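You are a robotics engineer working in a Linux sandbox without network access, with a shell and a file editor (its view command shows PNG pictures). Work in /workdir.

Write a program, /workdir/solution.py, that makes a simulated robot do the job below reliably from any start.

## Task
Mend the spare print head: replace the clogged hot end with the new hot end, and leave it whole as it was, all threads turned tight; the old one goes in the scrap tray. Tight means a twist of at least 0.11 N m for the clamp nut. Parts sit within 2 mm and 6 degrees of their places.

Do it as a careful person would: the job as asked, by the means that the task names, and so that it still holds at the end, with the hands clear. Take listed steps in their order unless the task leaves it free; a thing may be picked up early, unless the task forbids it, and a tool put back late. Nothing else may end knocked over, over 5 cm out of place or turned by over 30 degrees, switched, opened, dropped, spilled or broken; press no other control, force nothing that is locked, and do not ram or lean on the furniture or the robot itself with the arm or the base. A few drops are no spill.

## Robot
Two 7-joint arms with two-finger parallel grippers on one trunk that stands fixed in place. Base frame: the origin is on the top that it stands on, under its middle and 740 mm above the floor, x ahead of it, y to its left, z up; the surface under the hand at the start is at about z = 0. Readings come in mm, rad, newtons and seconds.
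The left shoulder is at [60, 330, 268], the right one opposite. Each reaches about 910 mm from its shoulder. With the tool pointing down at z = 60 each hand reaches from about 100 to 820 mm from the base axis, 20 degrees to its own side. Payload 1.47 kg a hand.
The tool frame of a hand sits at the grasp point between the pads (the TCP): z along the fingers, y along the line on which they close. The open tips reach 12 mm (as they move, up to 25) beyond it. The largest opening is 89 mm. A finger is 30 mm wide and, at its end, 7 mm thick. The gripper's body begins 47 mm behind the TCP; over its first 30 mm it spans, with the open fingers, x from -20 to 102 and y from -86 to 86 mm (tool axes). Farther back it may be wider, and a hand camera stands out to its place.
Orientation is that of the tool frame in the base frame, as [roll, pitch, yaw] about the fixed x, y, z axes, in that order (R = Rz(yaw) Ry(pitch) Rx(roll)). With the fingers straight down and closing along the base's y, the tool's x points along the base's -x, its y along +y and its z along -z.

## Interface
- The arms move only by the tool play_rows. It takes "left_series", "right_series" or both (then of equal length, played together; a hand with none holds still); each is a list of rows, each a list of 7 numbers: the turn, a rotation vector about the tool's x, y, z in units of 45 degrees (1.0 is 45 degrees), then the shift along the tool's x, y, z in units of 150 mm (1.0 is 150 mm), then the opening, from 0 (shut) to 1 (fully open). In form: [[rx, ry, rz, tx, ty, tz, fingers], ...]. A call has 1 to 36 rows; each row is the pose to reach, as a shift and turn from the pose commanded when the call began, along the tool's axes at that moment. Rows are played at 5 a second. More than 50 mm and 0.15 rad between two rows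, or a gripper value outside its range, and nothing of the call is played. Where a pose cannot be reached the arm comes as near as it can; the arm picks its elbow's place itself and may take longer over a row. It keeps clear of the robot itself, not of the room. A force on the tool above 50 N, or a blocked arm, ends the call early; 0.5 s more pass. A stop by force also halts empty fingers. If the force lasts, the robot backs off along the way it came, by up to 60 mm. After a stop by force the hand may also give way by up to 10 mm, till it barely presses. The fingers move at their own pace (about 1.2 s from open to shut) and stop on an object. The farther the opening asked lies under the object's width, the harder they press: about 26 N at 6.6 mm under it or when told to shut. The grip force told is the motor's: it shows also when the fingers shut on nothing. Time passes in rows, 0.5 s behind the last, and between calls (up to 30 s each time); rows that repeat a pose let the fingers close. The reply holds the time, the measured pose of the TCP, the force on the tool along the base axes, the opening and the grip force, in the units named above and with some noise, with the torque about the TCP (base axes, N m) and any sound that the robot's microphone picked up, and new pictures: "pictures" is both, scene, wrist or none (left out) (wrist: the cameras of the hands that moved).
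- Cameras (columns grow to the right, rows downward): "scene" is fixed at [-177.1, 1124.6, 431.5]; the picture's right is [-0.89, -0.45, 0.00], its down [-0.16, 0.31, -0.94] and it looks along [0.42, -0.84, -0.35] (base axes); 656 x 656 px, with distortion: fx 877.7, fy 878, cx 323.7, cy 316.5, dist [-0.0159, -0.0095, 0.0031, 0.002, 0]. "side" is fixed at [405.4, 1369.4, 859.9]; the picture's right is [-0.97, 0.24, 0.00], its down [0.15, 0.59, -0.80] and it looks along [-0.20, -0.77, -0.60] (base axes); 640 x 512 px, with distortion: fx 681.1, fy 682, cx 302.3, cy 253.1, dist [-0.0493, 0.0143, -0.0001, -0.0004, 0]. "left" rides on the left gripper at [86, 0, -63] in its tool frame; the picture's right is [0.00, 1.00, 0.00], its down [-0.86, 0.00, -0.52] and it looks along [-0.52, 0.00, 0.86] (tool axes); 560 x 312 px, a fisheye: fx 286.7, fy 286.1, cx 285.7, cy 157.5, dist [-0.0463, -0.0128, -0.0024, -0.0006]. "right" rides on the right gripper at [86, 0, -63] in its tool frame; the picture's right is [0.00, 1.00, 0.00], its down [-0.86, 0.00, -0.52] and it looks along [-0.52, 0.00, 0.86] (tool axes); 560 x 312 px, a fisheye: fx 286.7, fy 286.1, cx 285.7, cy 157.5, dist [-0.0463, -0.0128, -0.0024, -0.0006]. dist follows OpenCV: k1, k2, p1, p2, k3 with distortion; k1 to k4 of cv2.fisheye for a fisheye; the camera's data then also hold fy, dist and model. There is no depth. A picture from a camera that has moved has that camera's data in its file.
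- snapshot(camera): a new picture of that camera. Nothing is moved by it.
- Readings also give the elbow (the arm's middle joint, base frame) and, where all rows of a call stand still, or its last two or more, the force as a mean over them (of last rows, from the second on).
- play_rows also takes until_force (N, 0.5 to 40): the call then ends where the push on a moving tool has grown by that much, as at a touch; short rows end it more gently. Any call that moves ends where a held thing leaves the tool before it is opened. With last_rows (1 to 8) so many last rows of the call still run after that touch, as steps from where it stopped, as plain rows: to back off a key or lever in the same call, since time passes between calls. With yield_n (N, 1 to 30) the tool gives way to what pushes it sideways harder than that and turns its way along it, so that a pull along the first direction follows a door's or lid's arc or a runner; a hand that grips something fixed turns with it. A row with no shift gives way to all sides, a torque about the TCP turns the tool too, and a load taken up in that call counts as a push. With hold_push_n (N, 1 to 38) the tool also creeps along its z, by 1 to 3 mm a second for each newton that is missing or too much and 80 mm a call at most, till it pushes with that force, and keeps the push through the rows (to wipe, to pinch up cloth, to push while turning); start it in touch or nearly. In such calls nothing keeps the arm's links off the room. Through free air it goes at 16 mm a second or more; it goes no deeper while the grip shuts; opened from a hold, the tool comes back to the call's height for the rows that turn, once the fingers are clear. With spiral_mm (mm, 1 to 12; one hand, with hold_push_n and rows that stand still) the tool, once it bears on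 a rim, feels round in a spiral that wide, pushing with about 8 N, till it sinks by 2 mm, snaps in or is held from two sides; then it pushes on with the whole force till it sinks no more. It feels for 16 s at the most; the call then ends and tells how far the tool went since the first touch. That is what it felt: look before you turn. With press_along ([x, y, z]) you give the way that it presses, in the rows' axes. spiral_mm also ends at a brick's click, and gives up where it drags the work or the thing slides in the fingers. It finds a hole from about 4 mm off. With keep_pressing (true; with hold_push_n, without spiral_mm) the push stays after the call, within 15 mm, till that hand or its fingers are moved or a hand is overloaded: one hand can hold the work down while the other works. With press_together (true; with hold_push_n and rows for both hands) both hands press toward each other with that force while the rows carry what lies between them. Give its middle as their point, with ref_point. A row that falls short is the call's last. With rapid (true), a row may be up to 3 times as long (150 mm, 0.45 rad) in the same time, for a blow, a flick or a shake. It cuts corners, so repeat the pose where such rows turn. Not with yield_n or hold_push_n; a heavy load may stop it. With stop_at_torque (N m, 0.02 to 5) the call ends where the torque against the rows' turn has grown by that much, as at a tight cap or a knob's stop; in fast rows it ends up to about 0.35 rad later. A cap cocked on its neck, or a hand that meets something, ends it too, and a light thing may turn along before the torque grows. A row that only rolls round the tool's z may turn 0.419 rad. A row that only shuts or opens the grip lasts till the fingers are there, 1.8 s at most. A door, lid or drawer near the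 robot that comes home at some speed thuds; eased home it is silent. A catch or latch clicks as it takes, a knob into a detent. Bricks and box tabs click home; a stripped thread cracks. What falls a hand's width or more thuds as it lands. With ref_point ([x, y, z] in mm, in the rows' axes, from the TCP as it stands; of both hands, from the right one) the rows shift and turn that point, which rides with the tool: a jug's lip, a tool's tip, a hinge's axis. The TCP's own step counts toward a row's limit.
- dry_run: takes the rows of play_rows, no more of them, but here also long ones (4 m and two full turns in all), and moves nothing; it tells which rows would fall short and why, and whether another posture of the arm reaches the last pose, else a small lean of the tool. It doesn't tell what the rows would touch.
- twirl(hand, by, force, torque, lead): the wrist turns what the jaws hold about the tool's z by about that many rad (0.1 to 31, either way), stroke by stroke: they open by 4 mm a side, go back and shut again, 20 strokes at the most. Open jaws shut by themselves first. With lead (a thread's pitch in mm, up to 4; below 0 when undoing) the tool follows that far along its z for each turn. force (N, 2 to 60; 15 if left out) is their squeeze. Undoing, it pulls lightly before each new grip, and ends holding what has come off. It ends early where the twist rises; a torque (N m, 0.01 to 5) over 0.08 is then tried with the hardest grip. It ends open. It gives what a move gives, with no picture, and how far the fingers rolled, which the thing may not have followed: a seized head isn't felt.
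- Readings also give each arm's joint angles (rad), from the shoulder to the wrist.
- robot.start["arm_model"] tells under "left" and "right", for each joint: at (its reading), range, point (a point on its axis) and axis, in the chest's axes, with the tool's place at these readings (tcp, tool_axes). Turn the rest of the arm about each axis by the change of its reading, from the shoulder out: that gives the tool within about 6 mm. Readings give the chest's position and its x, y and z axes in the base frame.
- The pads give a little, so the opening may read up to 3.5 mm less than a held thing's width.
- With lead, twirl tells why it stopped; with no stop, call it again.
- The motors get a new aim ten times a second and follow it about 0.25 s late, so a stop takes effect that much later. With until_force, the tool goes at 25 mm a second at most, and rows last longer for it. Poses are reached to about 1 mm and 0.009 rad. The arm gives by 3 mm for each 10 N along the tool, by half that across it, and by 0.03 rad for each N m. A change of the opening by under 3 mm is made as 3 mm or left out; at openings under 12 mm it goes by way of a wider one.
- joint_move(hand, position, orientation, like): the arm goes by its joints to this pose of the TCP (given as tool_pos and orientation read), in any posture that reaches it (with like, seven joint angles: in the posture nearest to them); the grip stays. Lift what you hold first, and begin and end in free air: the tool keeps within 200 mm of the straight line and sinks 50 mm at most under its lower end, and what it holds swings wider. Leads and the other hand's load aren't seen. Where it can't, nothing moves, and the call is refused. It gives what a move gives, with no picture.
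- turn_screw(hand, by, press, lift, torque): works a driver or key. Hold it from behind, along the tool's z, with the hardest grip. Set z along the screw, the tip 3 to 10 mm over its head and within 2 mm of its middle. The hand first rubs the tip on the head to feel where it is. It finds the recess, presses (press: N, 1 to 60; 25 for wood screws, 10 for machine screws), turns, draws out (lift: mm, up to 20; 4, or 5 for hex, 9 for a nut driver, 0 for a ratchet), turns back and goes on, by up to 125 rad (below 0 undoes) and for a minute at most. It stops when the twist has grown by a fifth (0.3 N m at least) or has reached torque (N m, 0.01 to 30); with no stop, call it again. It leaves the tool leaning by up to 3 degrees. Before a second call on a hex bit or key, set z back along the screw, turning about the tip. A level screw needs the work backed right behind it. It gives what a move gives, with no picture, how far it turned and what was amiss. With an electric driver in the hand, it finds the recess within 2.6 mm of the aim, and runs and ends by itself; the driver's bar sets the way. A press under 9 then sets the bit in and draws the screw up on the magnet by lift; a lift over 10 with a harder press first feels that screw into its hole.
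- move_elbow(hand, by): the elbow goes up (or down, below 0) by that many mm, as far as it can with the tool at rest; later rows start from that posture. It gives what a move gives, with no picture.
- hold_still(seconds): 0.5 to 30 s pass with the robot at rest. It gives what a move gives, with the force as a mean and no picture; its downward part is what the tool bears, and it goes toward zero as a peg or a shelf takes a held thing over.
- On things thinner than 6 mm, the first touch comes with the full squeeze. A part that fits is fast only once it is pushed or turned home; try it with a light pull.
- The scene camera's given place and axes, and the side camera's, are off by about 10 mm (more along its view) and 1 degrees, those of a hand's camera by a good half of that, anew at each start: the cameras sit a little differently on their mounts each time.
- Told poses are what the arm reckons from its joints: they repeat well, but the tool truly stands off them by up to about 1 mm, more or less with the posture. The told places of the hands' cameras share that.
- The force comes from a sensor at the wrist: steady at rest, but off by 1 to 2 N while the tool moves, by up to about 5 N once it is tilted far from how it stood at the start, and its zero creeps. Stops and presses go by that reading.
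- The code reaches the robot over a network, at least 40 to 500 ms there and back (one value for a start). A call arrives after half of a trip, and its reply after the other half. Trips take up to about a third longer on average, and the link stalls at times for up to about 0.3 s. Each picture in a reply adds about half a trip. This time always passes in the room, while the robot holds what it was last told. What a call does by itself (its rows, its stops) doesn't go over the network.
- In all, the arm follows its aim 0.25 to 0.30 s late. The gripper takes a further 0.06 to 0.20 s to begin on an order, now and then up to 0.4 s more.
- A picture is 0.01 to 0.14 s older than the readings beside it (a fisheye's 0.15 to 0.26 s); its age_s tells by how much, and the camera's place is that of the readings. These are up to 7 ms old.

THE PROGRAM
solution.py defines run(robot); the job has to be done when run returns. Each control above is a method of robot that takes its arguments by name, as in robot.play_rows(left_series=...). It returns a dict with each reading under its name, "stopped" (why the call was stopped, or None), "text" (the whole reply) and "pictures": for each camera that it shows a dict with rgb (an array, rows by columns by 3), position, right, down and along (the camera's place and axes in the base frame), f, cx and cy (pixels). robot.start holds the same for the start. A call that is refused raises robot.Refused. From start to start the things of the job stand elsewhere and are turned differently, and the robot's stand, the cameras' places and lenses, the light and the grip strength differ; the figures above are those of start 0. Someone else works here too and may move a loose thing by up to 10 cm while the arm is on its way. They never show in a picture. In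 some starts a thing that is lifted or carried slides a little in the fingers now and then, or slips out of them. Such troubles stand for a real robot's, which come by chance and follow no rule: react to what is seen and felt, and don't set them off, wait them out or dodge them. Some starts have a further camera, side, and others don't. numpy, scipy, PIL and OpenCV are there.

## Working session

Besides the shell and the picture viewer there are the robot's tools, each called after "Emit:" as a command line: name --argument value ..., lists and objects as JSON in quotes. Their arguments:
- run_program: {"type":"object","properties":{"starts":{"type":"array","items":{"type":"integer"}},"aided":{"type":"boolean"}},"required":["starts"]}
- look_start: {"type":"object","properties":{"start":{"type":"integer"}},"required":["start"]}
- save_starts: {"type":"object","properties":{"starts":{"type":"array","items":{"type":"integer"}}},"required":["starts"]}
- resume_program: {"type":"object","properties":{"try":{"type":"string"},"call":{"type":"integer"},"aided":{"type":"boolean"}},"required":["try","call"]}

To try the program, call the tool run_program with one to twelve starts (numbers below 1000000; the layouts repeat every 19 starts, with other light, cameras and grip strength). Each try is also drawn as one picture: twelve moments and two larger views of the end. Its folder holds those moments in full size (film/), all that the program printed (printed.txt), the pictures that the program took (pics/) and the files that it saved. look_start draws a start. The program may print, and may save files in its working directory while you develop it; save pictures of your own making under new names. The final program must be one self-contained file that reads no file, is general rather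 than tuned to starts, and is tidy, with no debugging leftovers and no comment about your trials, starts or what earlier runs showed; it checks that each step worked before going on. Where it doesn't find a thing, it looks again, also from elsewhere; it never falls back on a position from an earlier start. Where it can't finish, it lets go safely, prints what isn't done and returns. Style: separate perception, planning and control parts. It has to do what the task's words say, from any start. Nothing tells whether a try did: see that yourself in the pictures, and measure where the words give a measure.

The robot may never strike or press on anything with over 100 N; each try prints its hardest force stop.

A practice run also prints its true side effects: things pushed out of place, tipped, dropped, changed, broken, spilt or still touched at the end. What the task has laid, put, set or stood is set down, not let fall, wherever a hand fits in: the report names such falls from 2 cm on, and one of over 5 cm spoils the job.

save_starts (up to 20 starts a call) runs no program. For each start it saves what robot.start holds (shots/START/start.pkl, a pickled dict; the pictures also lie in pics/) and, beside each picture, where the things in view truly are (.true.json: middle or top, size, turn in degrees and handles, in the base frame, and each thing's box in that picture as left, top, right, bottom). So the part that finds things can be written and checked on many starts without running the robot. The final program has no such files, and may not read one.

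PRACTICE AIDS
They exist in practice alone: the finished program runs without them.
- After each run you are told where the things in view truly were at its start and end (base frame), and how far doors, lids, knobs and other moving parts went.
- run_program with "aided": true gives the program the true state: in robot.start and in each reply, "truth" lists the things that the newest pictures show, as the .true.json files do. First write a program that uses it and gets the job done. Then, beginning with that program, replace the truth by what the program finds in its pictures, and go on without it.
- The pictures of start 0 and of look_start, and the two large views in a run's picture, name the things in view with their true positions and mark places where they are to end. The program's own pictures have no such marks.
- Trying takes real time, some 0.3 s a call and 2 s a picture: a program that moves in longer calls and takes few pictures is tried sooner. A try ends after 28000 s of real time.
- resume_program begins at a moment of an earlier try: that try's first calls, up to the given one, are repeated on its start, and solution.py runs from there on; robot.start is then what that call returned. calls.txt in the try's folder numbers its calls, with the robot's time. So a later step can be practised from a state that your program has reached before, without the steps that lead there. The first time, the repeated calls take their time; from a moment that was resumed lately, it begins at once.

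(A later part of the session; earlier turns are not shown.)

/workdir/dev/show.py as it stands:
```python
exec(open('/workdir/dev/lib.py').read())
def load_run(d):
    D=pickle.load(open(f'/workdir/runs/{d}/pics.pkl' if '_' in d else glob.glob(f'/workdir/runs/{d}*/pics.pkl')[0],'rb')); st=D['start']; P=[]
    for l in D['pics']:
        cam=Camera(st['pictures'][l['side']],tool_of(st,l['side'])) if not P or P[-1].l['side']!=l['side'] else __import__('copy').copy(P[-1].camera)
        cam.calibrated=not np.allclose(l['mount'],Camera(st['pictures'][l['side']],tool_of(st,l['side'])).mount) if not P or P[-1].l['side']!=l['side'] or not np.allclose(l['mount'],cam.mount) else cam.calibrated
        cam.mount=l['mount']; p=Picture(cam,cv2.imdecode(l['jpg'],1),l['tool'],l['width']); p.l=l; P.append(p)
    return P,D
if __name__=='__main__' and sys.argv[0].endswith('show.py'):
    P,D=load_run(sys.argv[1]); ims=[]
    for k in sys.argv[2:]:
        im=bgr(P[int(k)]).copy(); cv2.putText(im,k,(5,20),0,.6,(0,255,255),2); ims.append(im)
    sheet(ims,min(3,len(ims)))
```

```bash
cd /workdir && cat src/c0_plan.py src/c1_scene.py
```

```text
# =============================================================================
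# PLANNING
# =============================================================================

class Kinematics:
    """One arm: spherical shoulder, elbow, offset wrist."""
    UPPER = np.array([52.5, 0, 293])
    FORE = np.array([-77.5, 0, 342.5])
    WRIST = np.array([-76.0, 0, 247])

    def __init__(self, start, side):
        model = start['arm_model'][side]
        self.shoulder = np.add(start['chest position'], model['point'][0])
        self.mirror = np.sign(model['axis'][0][2])
        self.sign = np.array([self.mirror, 1] * 3 + [self.mirror])
        self.low, self.high = np.array(model['range']).T

    def frames(self, q):
        """The frames of the base, the six links and the tool: (..., 8, 4, 4)."""
        q = np.asarray(q) * self.sign
        R = [np.broadcast_to(np.eye(3), q.shape[:-1] + (3, 3))]
        for i in range(7):
            R.append(R[-1] @ rot(1 if i % 2 else 2, q[..., i]))
        R[7] = R[7] @ rot(2, np.pi)
        shoulder = np.broadcast_to(self.shoulder, q.shape[:-1] + (3,))
        elbow = shoulder + R[3] @ self.UPPER
        wrist = elbow + R[4] @ self.FORE
        origins = [shoulder] * 4 + [elbow, wrist, wrist, wrist + R[6] @ self.WRIST]
        return pose(np.stack(origins, -2), np.stack(R, -3))

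    def tool(self, q):
        return self.frames(q)[..., 7, :, :]

    def solve(self, T, roll):
        """The four postures (..., 4, 7) that reach T with a wrist roll; nan where none does."""
        q7 = np.asarray(roll) * self.mirror
        R6 = T[..., :3, :3] @ rot(2, -np.pi - q7)
        reach = T[..., :3, 3] - R6 @ self.WRIST - self.shoulder
        q7 = np.broadcast_to(q7, reach.shape[:-1])
        a, b = norm(self.UPPER), norm(self.FORE)
        bend = np.arctan2(self.UPPER[0], self.UPPER[2]) - np.arctan2(self.FORE[0], self.FORE[2])
        postures = []
        with np.errstate(invalid='ignore', divide='ignore'):
            q4 = np.arccos(((reach ** 2).sum(-1) - a * a - b * b) / (2 * a * b)) + bend
            reach4 = rotate(rot(1, -q4), self.UPPER) + self.FORE
            reach6 = rotate(transposed(R6), reach)
            swing = np.arcsin(-reach6[..., 1] / reach4[..., 0])
            for q5 in (swing, np.pi - swing):
                reach5 = rotate(rot(2, -q5), reach4)
                q6 = np.arctan2(reach5[..., 0], reach5[..., 2]) - np.arctan2(reach6[..., 0], reach6[..., 2])
                R3 = R6 @ rot(1, -q6) @ rot(2, -q5) @ rot(1, -q4)
                for s in (1, -1):
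                    q1 = np.arctan2(s * R3[..., 1, 2], s * R3[..., 0, 2])
                    q2 = s * np.arccos(np.clip(R3[..., 2, 2], -1, 1))
                    q3 = np.arctan2(s * R3[..., 2, 1], -s * R3[..., 2, 0])
                    postures.append(np.stack([q1, q2, q3, q4, wrap(q5), wrap(q6), q7], -1))
        return np.stack(postures, -2) * self.sign

    def room(self, q):
        """How far postures are from the nearest joint limit."""
        return np.nan_to_num(np.minimum(q - self.low, self.high - q).min(-1), nan=-1.0)

    def postures(self, T):
        q = self.solve(T, np.linspace(-2.9, 2.9, 97)).reshape(-1, 7)
        return q[self.room(q) > 0.06]

    def follow(self, q, T):
        """For each posture the nearest one that reaches T; nan where there is none near."""
        rolls = q[:, 6:] + np.linspace(-0.3, 0.3, 13)
        found = self.solve(T, rolls).reshape(len(q), -1, 7)
        gap = np.where(self.room(found) > 0.04, norm(found - q[:, None], axis=-1), np.inf)
        best = found[np.arange(len(q)), gap.argmin(1)]
        best[gap.min(1) > 0.9] = np.nan
        return best


def beads(*knots):
    """Spheres (x, y, z, r) strung along a line of knots."""
    knots = np.array(knots, float)
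    parts = [knots[:1]]
    for a, b in zip(knots, knots[1:]):
        count = int(np.ceil(norm((b - a)[:3]) / (0.9 * min(a[3], b[3]))))
        parts.append(np.linspace(a, b, count + 1)[1:])
    return np.vstack(parts)


# The right arm's base and links as spheres in their frames; the left arm is its mirror image.
LINKS = (
    np.vstack([beads((0, 0, -250, 50), (0, 0, -110, 48), (0, 0, -30, 52)), [(0, 0, -290, 68), (-75, 0, -228, 30)]]),
    beads((0, -5, 0, 52), (0, 70, 0, 52)),
    beads((0, 70, 45, 52), (0, 70, 95, 52), (0, 0, 95, 48), (0, 0, 215, 43)),
    beads((-0, 0, 240, 42), (20, 22, 275, 42), (52.5, 22, 293, 42), (52.5, -55, 293, 42)),
    beads((0, -58, 0, 42), (-77, -65, 85, 42), (-77, 0, 85, 42), (-77, 0, 175, 42)),
    beads((0, -10, -150, 34), (0, -50, -110, 30), (0, -65, -60, 30), (0, -60, 0, 32)),
    np.vstack([beads((0, 0, 0, 42), (0, -35, 0, 42)), beads((-38, 0, 0, 41), (-76, 0, 0, 40), (-76, 0, 40, 40))]),
)
MAST = np.vstack([beads((0, 0, 15, 55), (0, 0, 55, 40)), beads((0, 0, 100, 24), (-160, 0, 700, 24)), [(-130, 0, 820, 90)]])
BRACKET = (shift(-26, 0, 86), np.array([98, 32, 12]))
OPEN = 88.7


def tip_reach(opening):
    """How far the finger tips reach beyond the TCP."""
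    return np.interp(opening, (0, 20, 30, 44, 60, 75, OPEN), (24.3, 25.3, 24.9, 23.7, 21.3, 17.6, 12.4))


def hand_spheres(opening):
    """The gripper and its camera as spheres in the tool frame."""
    tip, half = tip_reach(opening), opening / 2
    knuckle = np.interp(opening, (0, 20, 44, OPEN), (54, 62, 72, 86)), np.interp(opening, (20, 44, OPEN), (-45, -52, -72))
    side = [(x, half + 3.5, tip - 4.5, 4.5) for x in (-11, 0, 11)]
    side += [(x, half + 7.5, tip - z, 9) for x in (-7, 7) for z in (20, 35)]
    side += [(0, half + 15, tip - 56, 17), (0, knuckle[0] - 15, knuckle[1], 18), (0, 28, -72, 26), (0, 20, -112, 35)]
    middle = [(0, 0, -70, 25), (0, 0, -145, 44), (0, 0, -175, 50), (-38, 0, -103, 26),
              (93, 0, -83, 22), (72, 0, -100, 14), (52, 0, -114, 14)]
    return np.vstack([side, np.multiply(side, (1, -1, 1, 1)), middle])


class Obstacles:
    """What an arm has to stay clear of: a floor level, the walls, boxes (pose, half sizes) and spheres."""
    OVERHANG = 45       # how far the arms may go beyond the outline of the bench

    def __init__(self, floor, outline, boxes, spheres):
        self.floor, self.outline, self.boxes = floor, outline, [BRACKET, *boxes]
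        self.spheres = np.vstack([MAST, spheres])

    def distance(self, points):
        beyond = (points[..., :2] @ self.outline[:, :2].T + self.outline[:, 2]).max(-1)
        gap = np.minimum(points[..., 2] - self.floor, self.OVERHANG - beyond)
        for frame, half in self.boxes:
            outside = abs(apply(inv(frame), points)) - half
            np.minimum(gap, norm(np.maximum(outside, 0), axis=-1) + np.minimum(outside.max(-1), 0), out=gap)
        squares = (points ** 2).sum(-1)[..., None] - 2 * points @ self.spheres[:, :3].T + (self.spheres[:, :3] ** 2).sum(-1)
        return np.minimum(gap, (np.sqrt(abs(squares)) - self.spheres[:, 3]).min(-1))

    def clearance(self, tools, hand):
        """The least gap of a hand's spheres at each of these tool poses."""
        centres = hand[:, :3] @ transposed(tools[..., :3, :3]) + tools[..., None, :3, 3]
        return (self.distance(centres) - hand[:, 3]).min(-1)


def waypoints(poses):
    """These poses, with more put between them until the steps are short."""
    dense = [poses[0]]
    for a, b in zip(poses, poses[1:]):
        way = untwist(inv(a) @ b)
        count = int(max(norm(way[:3]) / 55, norm(way[3:]) / 0.27)) + 1
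        dense += [a @ twist(way * k / count) for k in range(1, count + 1)]
    return np.array(dense)


class Planner:
    """Clear postures of one arm, and routes between them."""
    MARGIN = 16.0
    EFFORT = np.array([1, 1, 0.7, 1, 0.7, 0.7, 0.4])

    def __init__(self, kinematics):
        self.kin = kinematics
        self.links = [spheres * (1, kinematics.mirror, 1, 1) for spheres in LINKS]
        self.random = np.random.default_rng(0)

    def body(self, q, hand):
        """The spheres of each of the eight bodies in the base frame."""
        frames = self.kin.frames(q)
        bodies = []
        for i, spheres in enumerate(self.links + [hand]):
            centres = spheres[:, :3] @ transposed(frames[..., i, :3, :3]) + frames[..., i, None, :3, 3]
            radii = np.broadcast_to(spheres[:, 3:], centres.shape[:-1] + (1,))
            bodies.append(np.concatenate([centres, radii], -1))
        return bodies

    def self_clearance(self, bodies):
        gap = np.inf
        for near, far in (((0, 1, 2), (5, 6, 7)), ((0, 1), (4,)), ((3, 4), (7,))):
            a = np.concatenate([bodies[i] for i in near], -2)[..., None, :]
            b = np.concatenate([bodies[i] for i in far], -2)[..., None, :, :]
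            gap = np.minimum(gap, (norm(a[..., :3] - b[..., :3], axis=-1) - a[..., 3] - b[..., 3]).min((-1, -2)))
        return gap

    def arm_clearance(self, q, hand, obstacles):
        """The least gap of the links to the obstacles, and of the arm and hand to themselves."""
        bodies = self.body(q, hand)
        links = np.concatenate(bodies[3:7], -2)
        return np.minimum((obstacles.distance(links[..., :3]) - links[..., 3]).min(-1), self.self_clearance(bodies))

    def clearance(self, q, hand, obstacles):
        return np.minimum(self.arm_clearance(q, hand, obstacles), obstacles.clearance(self.kin.tool(q), hand))

    def rate(self, q, poses, hand, obstacles):
        """The cost of working through these tool poses from each posture; inf where it can't be done."""
        cost = np.zeros(len(q))
        for T in poses:
            live = np.isfinite(cost)
            if not live.any():
                break
            after = self.kin.follow(q[live], T)
            gap = np.nan_to_num(self.arm_clearance(after, hand, obstacles), nan=-1.0)
            strain = np.maximum(0, 35 - gap) / 8 + 15 * np.maximum(0, 0.3 - self.kin.room(after))
            cost[live] = np.maximum(cost[live], np.where(gap > 10, strain, np.inf))
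            q = q.copy()
            q[live] = after
        return cost

    def entries(self, poses, hand, obstacles):
        """The postures at the first pose from which all the poses can be worked through, with their costs."""
        q = self.kin.postures(poses[0])
        cost = self.rate(q, poses, hand, obstacles)
        return q[np.isfinite(cost)], cost[np.isfinite(cost)]

    def route(self, start, goals, costs, hand, obstacles, tilt):
        """Waypoints from start to the cheapest goal in reach, and its index. The tool leans by tilt at most."""
        own = float(self.clearance(start, hand, obstacles))
        ends = self.clearance(goals, hand, obstacles)
        tilt = max(tilt, np.arccos(-self.kin.tool(start)[2, 2]) + 0.05)

        def passable(a, b):
            q = np.linspace(a, b, int(abs(b - a).max() / 0.035) + 2)
            tools = self.kin.tool(q)
            if (-tools[:, 2, 2] < np.cos(tilt)).any():
                return False
            # Close to either end the route may be as tight as that end is.
            way = np.r_[0, np.cumsum(norm(np.diff(tools[:, :3, 3], axis=0), axis=1))]
            gap = self.clearance(q, hand, obstacles)
            need = np.minimum(np.minimum(gap[0] + way / 10, gap[-1] + (way[-1] - way) / 10) - 1.5, self.MARGIN)
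            return (gap >= need).all()

        costs = costs + np.where(ends > min(own, 4), 0, np.inf)
        direct = costs + norm((goals - start) * self.EFFORT, axis=1)
        for i in np.argsort(direct)[:12]:
            if direct[i] < direct.min() + 1 and passable(start, goals[i]):
                return [goals[i]], i
        chosen = np.argsort(costs + 0.15 * norm(goals - start, axis=1))[:150]
        chosen = chosen[np.isfinite(costs[chosen])]
        for count in (4000, 16000) if len(chosen) else ():
            anchors = self.kin.tool(np.vstack([start, goals[chosen]]))[:, :3, 3]
            nodes = np.vstack([start, goals[chosen], self.roadmap(anchors, count, hand, obstacles)])
            path = self.search(nodes, costs[chosen], passable)
            if path:
                return self.shorten(nodes[path], passable)[1:], chosen[path[-1] - 1]
        raise OutOfReach('no clear way for the arm')

    def roadmap(self, anchors, count, hand, obstacles):
        """Clear postures with the tool pointing down, over the anchors and all round."""
        uniform = self.random.uniform
        places = uniform((-150, -450, 130), (550, 450, 500), (count, 3)) + self.kin.shoulder * (0, 1, 0)
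        near = count // 4
        places[:near] = anchors[0] + uniform((-60, -60, 0), (60, 60, 220), (near, 3))
        places[near:2 * near] = self.random.choice(anchors[1:], near) + uniform((-60, -60, 0), (60, 60, 220), (near, 3))
        tools = pose(places, rot(2, uniform(-np.pi, np.pi, count))) @ DOWN
        q = self.kin.solve(tools, uniform(-2.9, 2.9, count)).reshape(-1, 7)
        q = self.random.permutation(q[self.kin.room(q) > 0.08])[:count // 2]
        gaps = [self.clearance(part, hand, obstacles) for part in np.array_split(q, len(q) // 200 + 1)]
        return q[np.concatenate(gaps) > self.MARGIN]

    def search(self, nodes, goal_costs, passable):
        """The cheapest way from node 0 to one of the next nodes, checking only the edges that it takes."""
        count = len(nodes)
        lengths, neighbours = cKDTree(nodes * self.EFFORT).query(nodes * self.EFFORT, min(count, 40))
        graph = csr_matrix((lengths.ravel() ** 1.2 + 0.01, neighbours.ravel(), np.arange(count + 1) * lengths.shape[1]))
        graph = graph.maximum(graph.T).tocsr()
        checked = set()
        for _ in range(400):
            distance, before = csgraph.dijkstra(graph, indices=0, return_predecessors=True)
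            total = distance[1:len(goal_costs) + 1] + goal_costs
            if not np.isfinite(total.min()):
                break
            path = [1 + total.argmin()]
            while path[0]:
                path.insert(0, before[path[0]])
            edges = set(zip(path, path[1:]))
            if edges <= checked:
                return path
            for a, b in edges - checked:
                if passable(nodes[a], nodes[b]):
                    checked.add((a, b))
                else:
                    graph[a, b] = graph[b, a] = np.inf
        return None

    @staticmethod
    def shorten(path, passable):
        kept, i = [path[0]], 0
        while i < len(path) - 1:
            i = next(j for j in range(len(path) - 1, i, -1) if j == i + 1 or passable(path[i], path[j]))
            kept.append(path[i])
        return kept

def raised(T, by):
    return shift(z=by) @ T


def above(T):
    """The pose over T at which the hand and its load are clear of all that is low."""
    return raised(T, max(0.0, Scene.HOVER - T[2, 3]))


def compass(count):
    return np.arange(count) * 2 * np.pi / count


class Scene:
    """The bench and the things on it, and the choice of poses and places among them."""
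    LOW = 85.0          # nothing on the bench but the leaflets is taller than this
    HOVER = 140.0
    STEEP = np.arctan2(0.517, 0.856)       # the lean of the tool that makes its camera look straight down

    def __init__(self, robot_spheres):
        self.bench = BenchMap(robot_spheres)
        self.outline, self.leaflets = self.bench.outline(), None
        self.head, self.tray = Thing('print head', HEADS), Thing('scrap tray', TRAYS)
        self.nut = Part('clamp nut', NUTS, NUT_SEAT, shift(z=38.5), 21, 31)
        self.shroud = Part('fan shroud', SHROUDS, SHROUD_SEAT, shift(-14, 0, 37), 44, 58)
        self.old = Part('clogged hot end', HOT_ENDS, HOT_END_SEAT, shift(z=19.5), 22, 34)
        self.new = Part('new hot end', HOT_ENDS, HOT_END_SEAT, shift(z=19.5), 22, 34, seated=False)
        self.parts = [self.nut, self.shroud, self.old, self.new]

    def place_head(self, at):
        self.head.at = at
        for part in self.parts:
            if part.seated:
                part.at = at @ part.seat

    def head_model(self, but=None):
        """The head with the parts that are on it now."""
        return joined((CARRIAGE, shift()), *[(p.model, p.seat) for p in self.parts if p.seated and p is not but])

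    def standing(self, but=None):
        """The loose things whose places on the bench are known."""
        loose = [part for part in self.parts if not part.seated and part.held is None]
        return [thing for thing in [self.tray, *loose] if thing is not but and thing.at is not None]

    def filter_for(self, thing):
        """Tells which points of a picture could be this thing: on the bench, and not part of something else."""
        def allowed(points, picture):
            free = (points[:, :2] @ self.outline[:, :2].T + self.outline[:, 2]).max(-1) < 0
            free &= norm(points[:, :2], axis=1) > 50
            for leaflet in self.leaflets:
                free &= ~LEAFLET.hides(apply(inv(leaflet), picture.eye[:3, 3]), apply(inv(leaflet), points))
            boxes = [other.box() for other in self.standing(thing) if other is not self.tray or thing is self.nut]
            if thing is not self.head and self.head.at is not None:
                boxes += self.head_boxes()
            for frame, half in boxes:
                free &= (abs(apply(inv(frame), points)[:, :2]) > half[:2] + 4).any(1)
            return free
        return allowed

    def candidates(self, thing, pictures):
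        """Where the thing may be, the likeliest place first."""
        matches = [match for picture in pictures for match in thing.kind.candidates(picture, self.filter_for(thing), 1)]
        matches, places = sorted(matches, key=lambda match: -match[0]), []
        while matches and matches[0][0] > 0.3:
            near = [norm(at[:2, 3] - matches[0][1][:2, 3]) < 30 for _, at in matches]
            scores = [score for (score, _), close in zip(matches, near) if close]
            places.append((scores[0] + 0.1 * sum(scores[1:3]), matches[0][1]))
            matches = [match for match, close in zip(matches, near) if not close]
        return [at for _, at in sorted(places, key=lambda place: -place[0])]

    def head_boxes(self):
        """The carriage with the parts on it, and the rail under it."""
        height = 81 if self.nut.seated else 69 if self.shroud.seated else 63
        return [(self.head.at @ shift(-1, 0, height / 2), np.array([35, 33, height / 2])),
                (self.head.at @ shift(z=13), np.array([22, 75, 13]))]

    def obstacles(self, spheres, near=None):
        """For travel, everything low counts as a raised floor. For work near things, the others count one by one."""
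        if self.leaflets is None:
            return Obstacles(275, self.outline, [], spheres)
        boxes = [(leaflet @ LEAN @ shift(33, 0, 153), np.array([37, 214, 157])) for leaflet in self.leaflets]
        boxes += [(leaflet @ shift(140, 0, 80), np.array([57, 214, 80])) for leaflet in self.leaflets]
        if near is None:
            return Obstacles(self.LOW, self.outline, boxes, spheres)
        boxes += [thing.box() for thing in self.standing() if thing not in near]
        return Obstacles(-50, self.outline, boxes + ([] if self.head in near else self.head_boxes()), spheres)

    def entries(self, planner, poses, hand, spheres, near):
        """The postures, with their costs, from which an arm can work through these poses."""
        poses, free = waypoints(poses), self.obstacles(spheres)
        gap = (self.obstacles(spheres, near) if len(poses) > 1 else free).clearance(poses, hand).min()
        if gap < 2 or free.clearance(poses[0], hand) < 5:
            return np.zeros((0, 7)), np.zeros(0)
        q, cost = planner.entries(poses, hand, free)
        return q, cost + max(0, 20 - gap) / 5

    def plan(self, planner, q, hand, spheres, options, near, tilt):
        """The cheapest option that an arm can work through from posture q, and the waypoints to its first pose."""
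        goals, costs, owners, best = [], [], [], np.inf
        for index in np.argsort([cost for cost, _ in options], kind='stable'):
            cost, poses = options[index]
            if cost > best or len(goals) >= 40:
                break
            postures, strains = self.entries(planner, poses, hand, spheres, near)
            if len(postures):
                goals.append(postures)
                costs.append(cost + strains)
                owners += [index] * len(postures)
                best = min(best, (costs[-1] + norm((postures - q) * planner.EFFORT, axis=1)).min())
        if not goals:
            raise OutOfReach('no clear posture for the arm')
        way, goal = planner.route(q, np.vstack(goals), np.concatenate(costs), hand, self.obstacles(spheres), tilt)
        return owners[goal], way

    def least_cost(self, planner, hand, spheres, options, near):
        """The cost of the first option, from the cheapest on, that an arm could work through."""
        for cost, poses in sorted(options, key=lambda option: option[0]):
            _, strains = self.entries(planner, poses, hand, spheres, near)
            if len(strains):
                return cost + strains.min()
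        return np.inf

    # Each of the following gives options: a cost, and the tool poses to work through.

    def views(self, point, distance, leans=(0, 0.25, 0.5)):
        """Poses from which the camera has a point in the middle of its picture."""
        return [(lean, [flat(*point, yaw) @ DOWN @ turn(lean, 1) @ turn(-self.STEEP, 1) @ shift(z=-distance)
                        @ turn(self.STEEP, 1) @ shift(-86, 0, 63)]) for lean in leans for yaw in compass(12)]

    def rests(self, shoulder):
        """Poses for an idle hand, high up and far from the work."""
        work = np.array([thing.at[:2, 3] for thing in [self.head, *self.standing()]])
        places = shoulder[:2] + [(r * np.cos(a), r * np.sin(a)) for r in (300, 420) for a in compass(12)]
        return [(max(0, 650 - norm(work - place, axis=1).min()) / 40, [flat(*place, 420, yaw) @ DOWN])
                for place in places for yaw in compass(4)]

    def grips(self, part):
        """Ways to take a part from above, with the camera on its +x side where that matters."""
        if part is self.nut:
            ways = [(0, turn(yaw)) for yaw in compass(12)]
        elif part.kind is HOT_ENDS and not part.seated:
            ways = [(10 * abs(lean), turn(lean, 0) @ shift(z=8 * abs(lean))) for lean in (0, 0.12, -0.12, 0.22, -0.22)]
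        else:
            ways = [(0, shift())]
        return [(cost, [above(T), T]) for cost, way in ways for T in [part.at @ way @ part.grip]]

    def strokes(self, tighten):
        """Ways to turn the nut: over it, at the start of a stroke, and at its end."""
        nut = self.head.at @ NUT_SEAT
        return [((2.6 - span) * 2, [above(start), start, start @ turn(span if tighten else -span)])
                for span in (2.6, 2.0, 1.5, 1.0, 0.6) for start in [nut @ turn(yaw) @ self.nut.grip for yaw in compass(18)]]

    def parking(self, part, shunned):
        """Costs and poses of free places near the head for a part to stand."""
        room = ndimage.distance_transform_edt(self.bench.bare)[::5, ::5].ravel() * self.bench.CELL
        points = self.bench.cells[::5, ::5].reshape(-1, 3)
        for frame, half in [thing.box() for thing in self.standing(part)] + self.head_boxes():
            room = np.minimum(room, norm(np.maximum(abs(apply(inv(frame), points)[:, :2]) - half[:2], 0), axis=1))
        for point in shunned:
            room = np.minimum(room, norm(points[:, :2] - point, axis=1))
        spare = room - (32 if part is self.nut else 50)
        cost = norm(points - self.head.at[:3, 3], axis=1) / 70 + np.maximum(0, 25 - spare) / 15 + np.where(spare < 0, np.inf, 0)
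        if part is not self.new:
            cost += np.maximum(0, 130 - norm(points - self.new.at[:3, 3], axis=1)) / 25
        places = []
        while len(places) < 30 and np.isfinite(cost.min()):
            places.append((cost.min(), points[cost.argmin()]))
            cost[norm(points - places[-1][1], axis=1) < 35] = np.inf
        middle = shift(*-part.grip[:2, 3])
        return [(cost, flat(*point, yaw) @ middle @ part.kind.rests[0]) for cost, point in places for yaw in compass(8)]

    def in_tray(self):
        """Costs and poses of places for the old hot end on the tray's floor."""
        return [(abs(x) / 20 + abs(np.sin(yaw)), self.tray.at @ flat(x, 0, 4, yaw) @ HOT_ENDS.rests[0])
                for x in (0, -15, 15) for yaw in compass(12)]

    def lookouts(self, around):
        """Points that cover the bench, the nearest to a place first."""
        points, chosen = self.bench.top(), [around]
        points = points[np.argsort(norm(points - around, axis=1))]
        while True:
            points = points[norm(points - chosen[-1], axis=1) > 170]
            if not len(points):
                return chosen
            chosen.append(points[0])
```

```bash
cd /workdir && cat dev/hook.py dev/hot.py dev/lg.sh; cat dev/lib.py | head -80; ls runs | tail -20; ls dev
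```

```text
# ---------------- development instrumentation ----------------
import pickle as _pk, time as _tm, traceback as _tb, sys as _sys
_LOG = []; _PICS = []; _S = {}
def _r(x, n=1):
    if isinstance(x, np.ndarray) and x.shape == (4, 4):
        return '(%.2f %.2f %.2f | %.1f %.1f %.1f)' % (*x[:3, 3], *np.degrees(Rotation.from_matrix(x[:3, :3]).as_euler('xyz')))
    if isinstance(x, np.ndarray) and x.shape == (6,): return str(np.round(x * [1, 1, 1, 57.3, 57.3, 57.3], 2).tolist())
    if isinstance(x, np.ndarray): return str(np.round(x, n).tolist()) if x.size < 10 else '..'
    if isinstance(x, Thing): return x.name.split()[0] + '_' + x.name.split()[-1]
    if isinstance(x, (float, np.floating)): return '%.2f' % x
    if isinstance(x, (list, tuple)): return '[' + ','.join(_r(v) for v in x) + ']' if len(x) < 4 else '[%d]' % len(x)
    if isinstance(x, Sighting): return 'S'
    if isinstance(x, Picture): return 'pic%d' % getattr(x, 'no', -1)
    if isinstance(x, (str, bool, int, np.bool_, np.integer, type(None))): return str(x)[:160]
    return ''
def _log(s): _LOG.append('%s%s' % (' ' * _S.get('d', 0), s))
def _wrap(cls, name, after=None):
    f = getattr(cls, name)
    def g(self, *a, **k):
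        i = len(_LOG); _log('%s %s' % (name, ' '.join(_r(v) for v in a))); _S['d'] = _S.get('d', 0) + 1
        try:
            out = f(self, *a, **k)
            _LOG[i] += ' -> %s %s' % (_r(out), after(self, *a) if after else '')
            return out
        except BaseException as e:
            _LOG[i] += ' !! %r' % e; raise
        finally: _S['d'] -= 1
    setattr(cls, name, g)
for _n in [n for n in vars(Job) if callable(vars(Job)[n]) and not n.startswith('_') and n not in ('steps', 'rise', 'picture', 'can_travel', 'sight_load')]:
    _wrap(Job, _n, {'travel': lambda j, *a: 'q ' + _r(j.arm.q, 2), 'calibrate': lambda j, *a: _r(j.arm.tool * 0 + j.arm.camera.mount),
                    'survey': lambda j: _r(j.scene.leaflets)}.get(_n))
_wrap(Thing, 'spot', lambda t, *a: _r(t.at) + ' sup %.2f' % _S.get('sup', -1))
_wrap(Part, 'measure_held', lambda t, *a: _r(untwist(t.grip @ t.held)) + ' sup %.2f' % _S.get('sup', -1))
_si = Sighting.__init__
def _si2(self, *a, **k): _si(self, *a, **k); _S['sup'] = self.support
Sighting.__init__ = _si2
_pic = Arm.picture
def _pic2(self):
    p = _pic(self); p.no = len(_PICS); job = _S['job']
    _PICS.append(dict(side=self.side, tool=p.tool, width=p.opening, jpg=cv2.imencode('.png', p.rgb.astype(np.uint8))[1], truth=_S.get('truth'), mount=self.camera.mount.copy(),
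                      at={t.name: t.at for t in [job.scene.head, job.scene.tray, *job.scene.parts]}, held=self.load.held if self.load else None, call=_S['n']))
    return p
Arm.picture = _pic2
class _Spy:
    def __init__(self, robot): self._r = robot; self.start = robot.start; self.Refused = robot.Refused; _S['n'] = 0
    def __getattr__(self, name):
        def g(**k):
            _S['n'] += 1
            try: r = getattr(self._r, name)(**k)
            except self._r.Refused as e: _log('#%d %s REFUSED %s' % (_S['n'], name, e)); raise
            if 'truth' in r: _S['truth'] = r['truth']
            if name in ('play_rows', 'joint_move'):
                s = k.get('hand') or ('left' if 'left_series' in k else 'right')
                known = ('time', 'left_', 'right_', 'chest')
                extra = [l.replace('the force on the tool changed by as much as was asked', 'force').split('; the commanded')[0] for l in r['text'].split('\n') if not l.startswith(known) and 'joints allow' not in l]
                if name == 'play_rows' or r['stopped'] or extra:
                    _log('#%d t%.0f %s %s%s yaw %.0f w %.1f F %s Mz %.2f q %s %s' % (_S['n'], r['time'], name[0] + str(len(k.get(s + '_series', ''))), {a[:5]: b for a, b in k.items() if a in ('until_force', 'stop_at_torque')} or '',
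                         r[s + '_tool_pos'], np.degrees(r[s + '_orientation'][2]), r[s + '_grip_width'], r[s + '_wrist_force'], r[s + '_moment'][2], _r(np.array(r[s + '_joint angles']), 1), ' '.join(extra)[:300]))
            return r
        return g
_ji = Job.__init__
def _ji2(self, robot): _ji(self, robot); _S['job'] = self
Job.__init__ = _ji2
_run = run
def run(robot):
    t = _tm.time(); c = _tm.process_time()
    try: _run(_Spy(robot))
    except BaseException: _LOG.append(_tb.format_exc()); print(_LOG[-1][-600:])
    finally:
        open('log.txt', 'w').write('\n'.join(_LOG) + '\n')
        _pk.dump(dict(start=dict(robot.start), pics=_PICS, leaflets=_S['job'].scene.leaflets), open('pics.pkl', 'wb'))
        print('calls %d pics %d real %.0f cpu %.0f' % (_S['n'], len(_PICS), _tm.time() - t, _tm.process_time() - c))

_note = Arm.note
def _note2(self, reading, target):
    try: return _note(self, reading, target)
    finally:
        if _LOG and _LOG[-1].lstrip().startswith('#%d ' % _S['n']) and 'hold' not in _LOG[-1]:
            _LOG[-1] += ' err %s' % _r((self.tool - target)[:3, 3])
Arm.note = _note2
exec(open('/workdir/dev/show.py').read().split("if __name__")[0])
def hot_pics(runs):
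    out=[]
    for r in runs:
        P,D=load_run(r)
        for k,p in enumerate(P):
            tr={t['name']:t for t in p.l['truth'] or []}
            at=p.l['at']
            for n in ('new hot end','clogged hot end'):
                if n in tr and p.camera.calibrated:
                    d=norm(np.array(tr[n]['centre'])-p.eye[:3,3])
                    u=p.pixels(np.array(tr[n]['centre'],float))
                    if d<200 and 60<u[0]<500 and 40<u[1]<290: out.append((r,k,p,n,tr[n],d))
    return out
def unwrap(p,T,r,xs,angs):
    X,A=np.meshgrid(xs,angs); pts=apply(T,np.dstack([X,r*np.sin(A),r*np.cos(A)]))
    return cv2.remap(p.rgb,p.pixels(pts).astype(np.float32),None,cv2.INTER_CUBIC)
#!/bin/sh
# lg.sh RUNDIR [from] [to] : log without joint angles
sed -n "${2:-1},${3:-\$}p" /workdir/runs/$1/log.txt | sed 's/ q \[[^]]*\]//; s/ Mz [-0-9.]*//; s/(left hand)//; s/stopped in row/STOP/' | cut -c1-170
import sys, pickle, time, glob, json, os
_src='/workdir/src/'
for _f in sorted(glob.glob(_src+'[a-e]*.py')): exec(compile(open(_f).read(),_f,'exec'))
np.set_printoptions(precision=2,suppress=True,linewidth=200)
def tool_of(r,s): return pose(r[s+'_tool_pos'],Rotation.from_euler('xyz',r[s+'_orientation']).as_matrix())
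def start_pics(st):
    out=[]
    for s in ('left','right'):
        T=tool_of(st,s); out.append(Picture(Camera(st['pictures'][s],T),st['pictures'][s]['rgb'],T,88.7))
    return out
def sheet(ims,n,name='a'):
    ims=list(ims)
    while len(ims)%n: ims.append(ims[0]*0)
    cv2.imwrite(f'/workdir/v/{name}.png',np.vstack([np.hstack(ims[k:k+n]) for k in range(0,len(ims),n)]))
def bgr(p,g=0.8): return (255*(np.clip(p.rgb if hasattr(p,'rgb') else p,0,255)[:,:,::-1]/255.)**g).astype(np.uint8)
def load_survey(f):
    D=pickle.load(open(f,'rb')); st=D['start']
    class Rb: start=st
    arms={s:Arm(Rb,s) for s in ('left','right')}
    b=BenchMap(np.vstack([MAST]+[a.spheres() for a in arms.values()]))
    truth={}
    for l in D['log']:
        b.add(Picture(arms[l['side']].camera,l['rgb'],l['tool'],l['width']))
        for t in l['truth'] or []: truth[(t['name'],tuple(t.get('centre',t.get('top'))))]=t
    return b,arms,list(truth.values()),D
def mapim(b):
    eq=b.outline(); ins=(b.cells[...,:2]@eq[:,:2].T+eq[:,2]).max(-1)<0
    im=np.zeros(b.bare.shape+(3,),np.uint8); im[ins]=70; im[b.bare]=(0,130,0); return im
def mappx(b,p): return (int((p[1]-b.CORNER[1])/b.CELL),int((p[0]-b.CORNER[0])/b.CELL))
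def overlay(model,p,T,im,f,off,col=(0,255,0)):
    C=inv(p.eye)@T; sh=model.visible_edges(inv(C)[:3,3])
    sh=sh[~fingers(round(p.opening),0).hides(p.camera.mount[:3,3],apply(inv(p.tool)@T,model.edges[sh,0]))]
    for u in p.pixels(apply(T,model.edges[sh,0])):
        x,y=((u-off+.5)*f-.5).round().astype(int)
        if 0<=x<im.shape[1]-1 and 0<=y<im.shape[0]-1: im[y:y+2,x:x+2]=col
def crop(p,P,size=160,f=3):
    u=p.pixels(np.array(P,float)); off=np.clip((u-size/2).round().astype(int),0,np.array([560,312])-size)
    return cv2.resize(bgr(p,.7)[off[1]:off[1]+size,off[0]:off[0]+size],None,fx=f,fy=f,interpolation=cv2.INTER_CUBIC),off
def old_logs():
    st=pickle.load(open('/workdir/shots/9/start.pkl','rb')); cam=Camera(st['pictures']['right'],tool_of(st,'right'))
    return cam,{k:[Picture(cam,l['pic']['rgb'],l['T'],l['width']) for l in pickle.load(open(f'/workdir/runs/00{k}_start9/log_right.pkl','rb'))] for k in (2,5,6,7,8)}
003_start7
004_start15
005_start9
006_start9
007_start9
008_start9
009_start9
010_start9
011_start9
013_start25
013_start30
014_start25
014_start26
014_start30
014_start31
015_start9
016_start9
017_start0
017_start5
017_start7
base.py
cam.py
dims.pkl
dims.py
e1.py
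e2.py
e3.py
e4.py
e5.py
e6.py
e7.py
e8.py
e9.py
feas.py
hook.py
hot.py
kin.py
lg.sh
lib.py
mount9.pkl
ov.py
rect.py
s1.py
show.py
t1.py
t10.py
t11.py
t12.py
t13.py
t14.py
t15.py
t16.py
t2.py
t3.py
t4.py
t5.py
t6.py
t7.py
t8.py
t9.py
```

```bash
cd /workdir && grep -n "insert\|fit_hot\|fit_shroud\|fit_nut" runs/017_start5/log.txt runs/017_start0/log.txt | cut -c1-200; n=$(grep -n "fit_hot_end" runs/017_start5/log.txt | head -1 | cut -d: -f1); dev/lg.sh 017_start5 $((n-14)) $((n+45))
```

```text
runs/017_start5/log.txt:214: fit_hot_end new_end !! Trouble('the new hot end does not go into its place')
runs/017_start5/log.txt:218:  insert new_end (-20.50 0.00 44.00 | 0.0 0.0 0.0) !! Trouble('the new hot end does not go into its place')
runs/017_start0/log.txt:230: fit_hot_end new_end -> True 
runs/017_start0/log.txt:234:  insert new_end (-20.50 0.00 44.00 | 0.0 0.0 0.0) -> (230.02 369.82 -0.07 | -0.0 -0.0 0.2) 
runs/017_start0/log.txt:293: fit_shroud fan_shroud -> True 
runs/017_start0/log.txt:297:  insert fan_shroud (0.00 0.00 31.00 | 0.0 0.0 0.0) -> (229.84 369.82 -0.17 | 0.0 0.0 0.0) 
runs/017_start0/log.txt:324: fit_nut clamp_nut -> True 
runs/017_start0/log.txt:328:  insert clamp_nut (23.00 -14.00 59.00 | 0.0 0.0 40.0) -> (230.00 369.95 -0.21 | 0.0 0.0 -0.0) 
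shift_part new_end  !! Trouble('the new hot end does not go into its place')
 pick new_end -> None 
  #234 t454 p4 [230.2, 468.7, 140.4] yaw -88 w 34.6 F [0.0, 0.7, -0.2]  err [0.8, -0.1, 0.4]
  travel [5] [new_end] -> 0
  home_in new_end (0.00 0.00 19.50 | 180.0 0.0 0.0) -> True 
   spot pic28  -> S (132.63 207.45 10.91 | 0.0 0.0 -85.4) sup 0.70
   #241 t465 p4 {'until': 8}[132.9, 207.2, 65.5] yaw -85 w 34.6 F [-0.3, 0.8, 0.3]  err [0.3, -0.3, 0.1]
   spot pic29  -> S (132.90 207.31 10.91 | 0.0 0.0 -85.7) sup 0.73
   #244 t468 p2 {'until': 8}[133.3, 207.0, 43.0] yaw -85 w 34.6 F [-0.2, 1.0, 0.1]  err [0.4, -0.3, 0.6]
   #245 t470 p10 {'until': 5}[133.3, 207.3, 30.3] yaw -85 w 34.6 F [-0.1, 0.6, 0.4]  err [0.4, -0.0, -0.1]
  shut_on new_end -> True 
   #246 t472 p2 [133.3, 207.3, 30.3] yaw -85 w 22.1 F [-0.2, 0.8, 0.4]  err [0.4, -0.0, -0.1]
  #247 t474 p8 {'until': 15}[133.3, 207.4, 50.4] yaw -85 w 22.1 F [0.1, 0.8, -0.4]  err [0.4, 0.1, -0.0]
  #248 t476 p5 [133.4, 207.1, 140.8] yaw -85 w 22.1 F [-0.1, 1.0, -0.3]  err [0.5, -0.2, 0.8]
 fit_hot_end new_end !! Trouble('the new hot end does not go into its place')
  carry_over new_end [[0,(209.88 269.76 44.00 | 0.0 0.0 0.1)]] [print_head] -> [(209.88 269.76 44.00 | 0.0 0.0 0.1),pic30] 
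   travel [[0,[(209.88 269.76 140.00 | -180.0 0.0 0.1),(209.88 269.76 63.50 | -180.0 0.0 0.1)]]] [print_head] -> 0
   measure_held pic30 -> True [-0.74, 0.02, -0.08, -0.24, 0.41, -0.28] sup 0.51
  insert new_end (-20.50 0.00 44.00 | 0.0 0.0 0.0) !! Trouble('the new hot end does not go into its place')
   #254 t483 p6 [210.2, 269.5, 91.7] yaw 1 w 22.1 F [0.1, 0.6, 0.0]  err [-0.3, -0.2, 0.1]
   measure_held pic31 -> True [-1.44, -0.05, -0.71, -0.19, 1.05, -0.1] sup 0.64
   sight_head pic31 -> (230.24 269.64 -0.08 | 0.0 -0.0 0.1) 
   lower (210.81 269.60 64.16 | -179.8 -1.1 0.2) 12 1.50 -> 5.74 
    #257 t486 p2 {'until': 6}[210.6, 269.2, 76.2] yaw 0 w 22.1 F [0.3, 0.9, 0.0]  err [-0.2, -0.4, 0.0]
    #258 t489 p24 {'until': 3.5}[211.4, 269.6, 69.9] yaw 0 w 22.1 F [-0.1, 0.9, 0.8] STOP 14 : force err [0.6, -0.0, 7.2]
   #259 t491 p4 [211.1, 269.5, 92.1] yaw 0 w 22.1 F [-0.1, 0.8, -0.1]  err [0.3, -0.1, -0.1]
   measure_held pic32 -> True [-1.41, -0.07, -0.65, -0.29, 0.92, -0.27] sup 0.58
   sight_head pic32 -> (230.09 269.40 -0.15 | -0.0 0.0 0.0) 
   lower (211.18 269.37 64.02 | -179.7 -0.9 0.3) 12 1.50 -> 5.78 
    #262 t494 p2 {'until': 6}[211.2, 268.9, 76.1] yaw 0 w 22.1 F [0.0, 0.8, -0.1]  err [0.0, -0.5, 0.1]
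    #263 t497 p24 {'until': 3.5}[211.8, 269.4, 69.8] yaw 0 w 22.1 F [-0.2, 1.1, 1.1] STOP 14 : force err [0.6, 0.0, 7.3]
   #264 t498 p4 [211.9, 269.4, 91.9] yaw 0 w 22.1 F [0.2, 1.1, -0.4]  err [0.7, 0.0, -0.1]
   measure_held pic33 -> True [-1.42, -0.07, -0.63, -0.19, 0.88, -0.27] sup 0.57
   sight_head pic33 -> (230.25 269.28 -0.12 | 0.0 -0.0 0.0) 
   lower (210.35 269.28 64.03 | -179.8 -0.9 0.3) 12 1.50 -> 5.77 
    #267 t501 p2 {'until': 6}[211.0, 269.2, 76.4] yaw 0 w 22.1 F [0.2, 0.7, 0.0]  err [0.6, -0.1, 0.4]
    #268 t505 p24 {'until': 3.5}[211.0, 269.6, 69.8] yaw 0 w 22.1 F [0.1, 0.5, 0.8] STOP 15 : force err [0.6, 0.3, 7.3]
   #269 t506 p4 [210.5, 268.9, 91.8] yaw 0 w 22.1 F [-0.1, 1.0, -0.4]  err [0.1, -0.4, -0.2]
   measure_held pic34 -> True [-1.41, -0.01, -0.66, -0.5, 0.94, -0.04] sup 0.61
   sight_head pic34 -> (229.99 269.63 -0.15 | -0.0 -0.0 0.1) 
   lower (210.57 269.93 64.03 | -179.5 -0.9 0.1) 12 1.50 -> 5.77 
    #272 t509 p2 {'until': 6}[210.8, 269.7, 76.0] yaw 0 w 22.1 F [0.0, 0.7, -0.2]  err [0.2, -0.2, -0.0]
    #273 t512 p24 {'until': 3.5}[211.3, 269.2, 69.8] yaw 0 w 22.1 F [-0.2, 0.9, 0.3] STOP 14 : force err [0.7, -0.7, 7.3]
   #274 t514 p4 [211.1, 269.6, 92.1] yaw 0 w 22.1 F [0.1, 1.2, 0.2]  err [0.5, -0.3, 0.1]
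   measure_held pic35 -> True [-1.57, -0.03, -0.79, -0.82, 1.02, 0.21] sup 0.62
   sight_head pic35 -> (230.17 269.65 -0.10 | -0.0 0.0 0.0) 
   lower (210.88 268.88 64.21 | -179.2 -1.0 -0.2) 12 1.50 -> 6.19 
    #277 t517 p2 {'until': 6}[211.0, 268.5, 76.5] yaw 0 w 22.1 F [0.2, 1.1, 0.1]  err [0.1, -0.4, 0.3]
    #278 t520 p24 {'until': 3.5}[211.5, 268.7, 70.4] yaw 0 w 22.1 F [0.0, 1.5, 0.7] STOP 12 : force err [0.6, -0.2, 7.7]
   #279 t521 p4 [211.3, 268.9, 93.1] yaw 0 w 22.1 F [-0.2, 0.5, -0.5]  err [0.4, 0.0, 0.9]
   measure_held pic36 -> True [-1.54, -0.13, -0.75, -1.28, 0.86, 0.25] sup 0.62
   sight_head pic36 -> (229.97 269.67 -0.30 | -0.0 -0.0 -0.0) 
   lower (211.71 269.34 63.96 | -178.7 -0.9 -0.3) 12 1.50 -> 6.84 
    #282 t524 p2 {'until': 6}[212.2, 268.6, 76.4] yaw -1 w 22.1 F [-0.4, 0.8, -0.5]  err [0.5, -0.7, 0.4]
    #283 t527 p24 {'until': 3.5}[212.0, 268.8, 70.8] yaw -1 w 22.1 F [-0.3, 1.2, 0.2] STOP 11 : force err [0.3, -0.5, 8.3]
   #284 t528 p4 [212.3, 268.9, 92.6] yaw -1 w 22.1 F [-0.3, 0.8, -0.6]  err [0.6, -0.4, 0.6]
   measure_held pic37 -> True [-1.42, -0.06, -0.63, -0.81, 0.84, 0.14] sup 0.61
   sight_head pic37 -> (230.27 269.43 -0.10 | 0.0 -0.0 0.0) 
   lower (209.89 269.18 64.05 | -179.2 -0.8 -0.1) 12 1.50 -> 5.95 
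    #287 t531 p2 {'until': 6}[210.6, 268.7, 77.0] yaw 0 w 22.1 F [0.0, 1.1, -0.2]  err [0.7, -0.5, 1.0]
```

```bash
cd /workdir && cat dev/show.py; ls runs/017_start0; cat runs/017_start0/pics/*true* 2>/dev/null | head -30; ls shots | head -30
```

```text
exec(open('/workdir/dev/lib.py').read())
def load_run(d):
    D=pickle.load(open(f'/workdir/runs/{d}/pics.pkl' if '_' in d else glob.glob(f'/workdir/runs/{d}*/pics.pkl')[0],'rb')); st=D['start']; P=[]
    for l in D['pics']:
        cam=Camera(st['pictures'][l['side']],tool_of(st,l['side'])) if not P or P[-1].l['side']!=l['side'] else __import__('copy').copy(P[-1].camera)
        cam.calibrated=not np.allclose(l['mount'],Camera(st['pictures'][l['side']],tool_of(st,l['side'])).mount) if not P or P[-1].l['side']!=l['side'] or not np.allclose(l['mount'],cam.mount) else cam.calibrated
        cam.mount=l['mount']; p=Picture(cam,cv2.imdecode(l['jpg'],1),l['tool'],l['width']); p.l=l; P.append(p)
    return P,D
if __name__=='__main__' and sys.argv[0].endswith('show.py'):
    P,D=load_run(sys.argv[1]); ims=[]
    for k in sys.argv[2:]:
        im=bgr(P[int(k)]).copy(); cv2.putText(im,k,(5,20),0,.6,(0,255,255),2); ims.append(im)
    sheet(ims,min(3,len(ims)))
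calls.txt
film
film.png
log.txt
pics
pics.pkl
printed.txt
solution.py
0
1
10
11
12
13
14
15
16
17
18
19
2
20
21
22
23
24
25
26
27
28
29
3
30
31
32
33
34
35
```

```bash
cd /workdir && sed -n 255,260p runs/017_start5/calls.txt | cut -c1-150; grep -n "pick clogged" -A12 runs/017_start5/log.txt | sed 's/ q \[[^]]*\]//' | cut -c1-170 | head -16; cp solution.py dev/last_solution.py; cat > solution.py <<'EOF'
import numpy as np
def run(robot):
    def go(v, n, **k):
        rows=[[0,0,0,*(np.array(v,float)*min(i,n)/n/150).tolist(),0] for i in range(1,n+2)]
        r=robot.play_rows(left_series=rows, **k)
        print(v,k,r['time'],r['left_tool_pos'],r['left_wrist_force'],r['left_moment'],r['left_grip_width'],(r['stopped'] or '')[:40])
        return r
    go((0,0,1.0),2)
    for i in range(10):
        r=go((-0.3,0,0),1)
    go((0,0,8),13,until_force=3.5)
EOF
```

```text
255 484.2 s hold_still
256 484.3 s snapshot
257 485.9 s play_rows
258 489.4 s play_rows
259 490.8 s play_rows
260 491.9 s hold_still
175: pick clogged_end -> None 
176-  #207 t409 p4 [299.8, 130.4, 140.1] yaw -45 w 57.9 F [0.1, 0.6, -0.1] Mz 0.00  err [-0.3, 0.4, 0.1]
177-  #208 t411 p2 [299.9, 130.4, 140.0] yaw -45 w 33.9 F [0.0, 0.7, 0.1] Mz 0.00  err [-0.2, 0.4, 0.0]
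178-  travel [[0,[(209.88 269.76 140.00 | -180.0 0.0 0.1),(209.88 269.76 63.50 | -180.0 0.0 0.1)]]] [print_head] -> 0
179-  home_in clogged_end (-0.00 0.00 19.50 | 180.0 0.0 0.0) -> True 
180-   sight_head pic24 -> (230.20 269.57 -0.12 | -0.0 0.0 -0.0) 
181-   #213 t418 p3 {'until': 8}[209.8, 269.0, 98.9] yaw 0 w 33.9 F [0.1, 0.9, 0.2] Mz -0.01  err [0.1, -0.6, 0.5]
182-   sight_head pic25 -> (230.31 269.50 -0.15 | 0.0 0.0 0.0) 
183-   #216 t421 p2 {'until': 8}[209.6, 269.0, 76.0] yaw 0 w 33.9 F [0.1, 1.3, 0.4] Mz -0.01  err [-0.2, -0.5, 0.7]
184-   #217 t424 p9 {'until': 5}[210.2, 269.1, 63.7] yaw 0 w 33.9 F [-0.2, 1.0, 0.2] Mz 0.00  err [0.4, -0.4, 0.4]
185-  shut_on clogged_end -> True 
186-   #218 t425 p2 [210.2, 269.2, 63.6] yaw 0 w 22.1 F [-0.1, 1.4, 0.2] Mz 0.00  err [0.4, -0.3, 0.3]
187-  #219 t428 p8 {'until': 15}[210.3, 269.1, 83.0] yaw 0 w 22.1 F [0.2, 0.4, -0.5] Mz 0.00  err [0.5, -0.4, -0.3]
```

Emit:
resume_program --try "017_start5" --call 258 --aided true

```text
start 5: the program ran to its end; ended at 504 s after 12 calls; force stops 0; side effects: ph new is still touched; picture: runs/018_start5/film.png
truly, at the start (base frame, mm): new hot end middle [133.0, 208.0, 11.0], turned -176.0 degrees; fan shroud middle [228.0, 270.0, 50.0], turned -90.0 degrees; clamp nut middle [253.0, 256.0, 70.0], turned -90.0 degrees; clogged hot end middle [209.0, 270.0, 44.0], turned -90.0 degrees; scrap top [230.0, 470.0, 4.0], turned -87.0 degrees; leaflet middle [494.0, 332.0, 133.0], turned -94.0 degrees; scrap tray middle [230.0, 470.0, 13.0], turned -87.0 degrees; ball bearing middle [290.0, -114.0, 16.0], turned -90.0 degrees; ball bearing middle [289.0, -148.0, 15.0], turned 0.0 degrees; ball bearing middle [289.0, -188.0, 15.0], turned 0.0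 degrees; ball bearing middle [289.0, -228.0, 15.0], turned 0.0 degrees
truly, at the end (base frame, mm): new hot end middle [209.0, 270.0, 44.0], turned -90.0 degrees; fan shroud middle [309.0, 122.0, 19.0], turned -135.0 degrees; clamp nut middle [320.0, 230.0, 11.0], turned -66.0 degrees; clogged hot end middle [233.0, 469.0, 15.0], turned -178.0 degrees; scrap top [230.0, 470.0, 4.0], turned -87.0 degrees; scrap tray middle [230.0, 470.0, 13.0], turned -87.0 degrees; leaflet middle [494.0, 332.0, 133.0], turned -94.0 degrees; ball bearing middle [290.0, -114.0, 16.0], turned -90.0 degrees; axle pin middle [141.0, -130.0, 7.0], turned -170.0 degrees; platter middle [260.0, -580.0, 11.0], turned -90.0 degrees; ball bearing middle [289.0, -148.0, 15.0], turned 0.0 degrees
(0, 0, 1.0) {} 490.6 [211.5, 269.5, 69.7] [-1.1, 0.9, 3.8] [-0.07, -0.07, 0.0] 22.1 
(-0.3, 0, 0) {} 491.7 [211.5, 269.5, 69.7] [-1.0, 1.0, 3.8] [-0.1, -0.06, 0.0] 22.1 
(-0.3, 0, 0) {} 492.8 [211.4, 269.5, 69.6] [0.8, 0.9, 3.2] [-0.09, -0.09, 0.01] 22.1 
(-0.3, 0, 0) {} 493.8 [211.4, 269.5, 69.6] [0.7, 1.0, 3.2] [-0.1, -0.1, 0.0] 22.1 
(-0.3, 0, 0) {} 494.8 [211.4, 269.5, 69.6] [0.6, 1.0, 3.2] [-0.1, -0.1, 0.0] 22.1 
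(-0.3, 0, 0) {} 495.9 [211.3, 269.5, 69.6] [0.6, 1.0, 3.2] [-0.1, -0.09, 0.0] 22.1 
(-0.3, 0, 0) {} 496.9 [210.5, 269.4, 69.8] [1.6, 1.3, 3.0] [-0.17, -0.1, 0.0] 22.1 
(-0.3, 0, 0) {} 498.0 [210.5, 269.4, 69.8] [1.5, 1.3, 2.9] [-0.16, -0.1, 0.0] 22.1 
(-0.3, 0, 0) {} 499.1 [210.4, 269.4, 69.8] [1.6, 1.2, 3.0] [-0.15, -0.07, 0.0] 22.1 
(-0.3, 0, 0) {} 500.1 [208.9, 269.3, 69.1] [2.2, 1.1, 1.2] [-0.1, -0.02, 0.01] 22.1 
(-0.3, 0, 0) {} 501.2 [208.9, 269.3, 69.1] [2.4, 1.4, 1.1] [-0.09, -0.05, 0.02] 22.1 
(0, 0, 8) {'until_force': 3.5} 504.0 [209.3, 269.4, 63.5] [1.5, 0.9, 0.6] [-0.15, 0.01, -0.02] 22.1 stopped in row 11 (left hand): the force
```

```bash
cd /workdir && cat > solution.py <<'EOF'
import numpy as np
def run(robot):
    def go(v, n, **k):
        rows=[[0,0,0,*(np.array(v,float)*min(i,n)/n/150).tolist(),0] for i in range(1,n+2)]
        r=robot.play_rows(left_series=rows, **k)
        print(v,k,r['time'],r['left_tool_pos'],r['left_orientation'],r['left_wrist_force'],r['left_moment'],r['left_grip_width'],(r['stopped'] or '')[:40])
        return r
    r=go((0,0,0),3,hold_push_n=4,spiral_mm=3)
    print([l for l in r['text'].split('\n') if not l.startswith(('left_','right_','chest','time'))])
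    go((0,0,8),13,until_force=3.5)
    robot.snapshot(camera='left')
EOF
```

```text
(no output)
```

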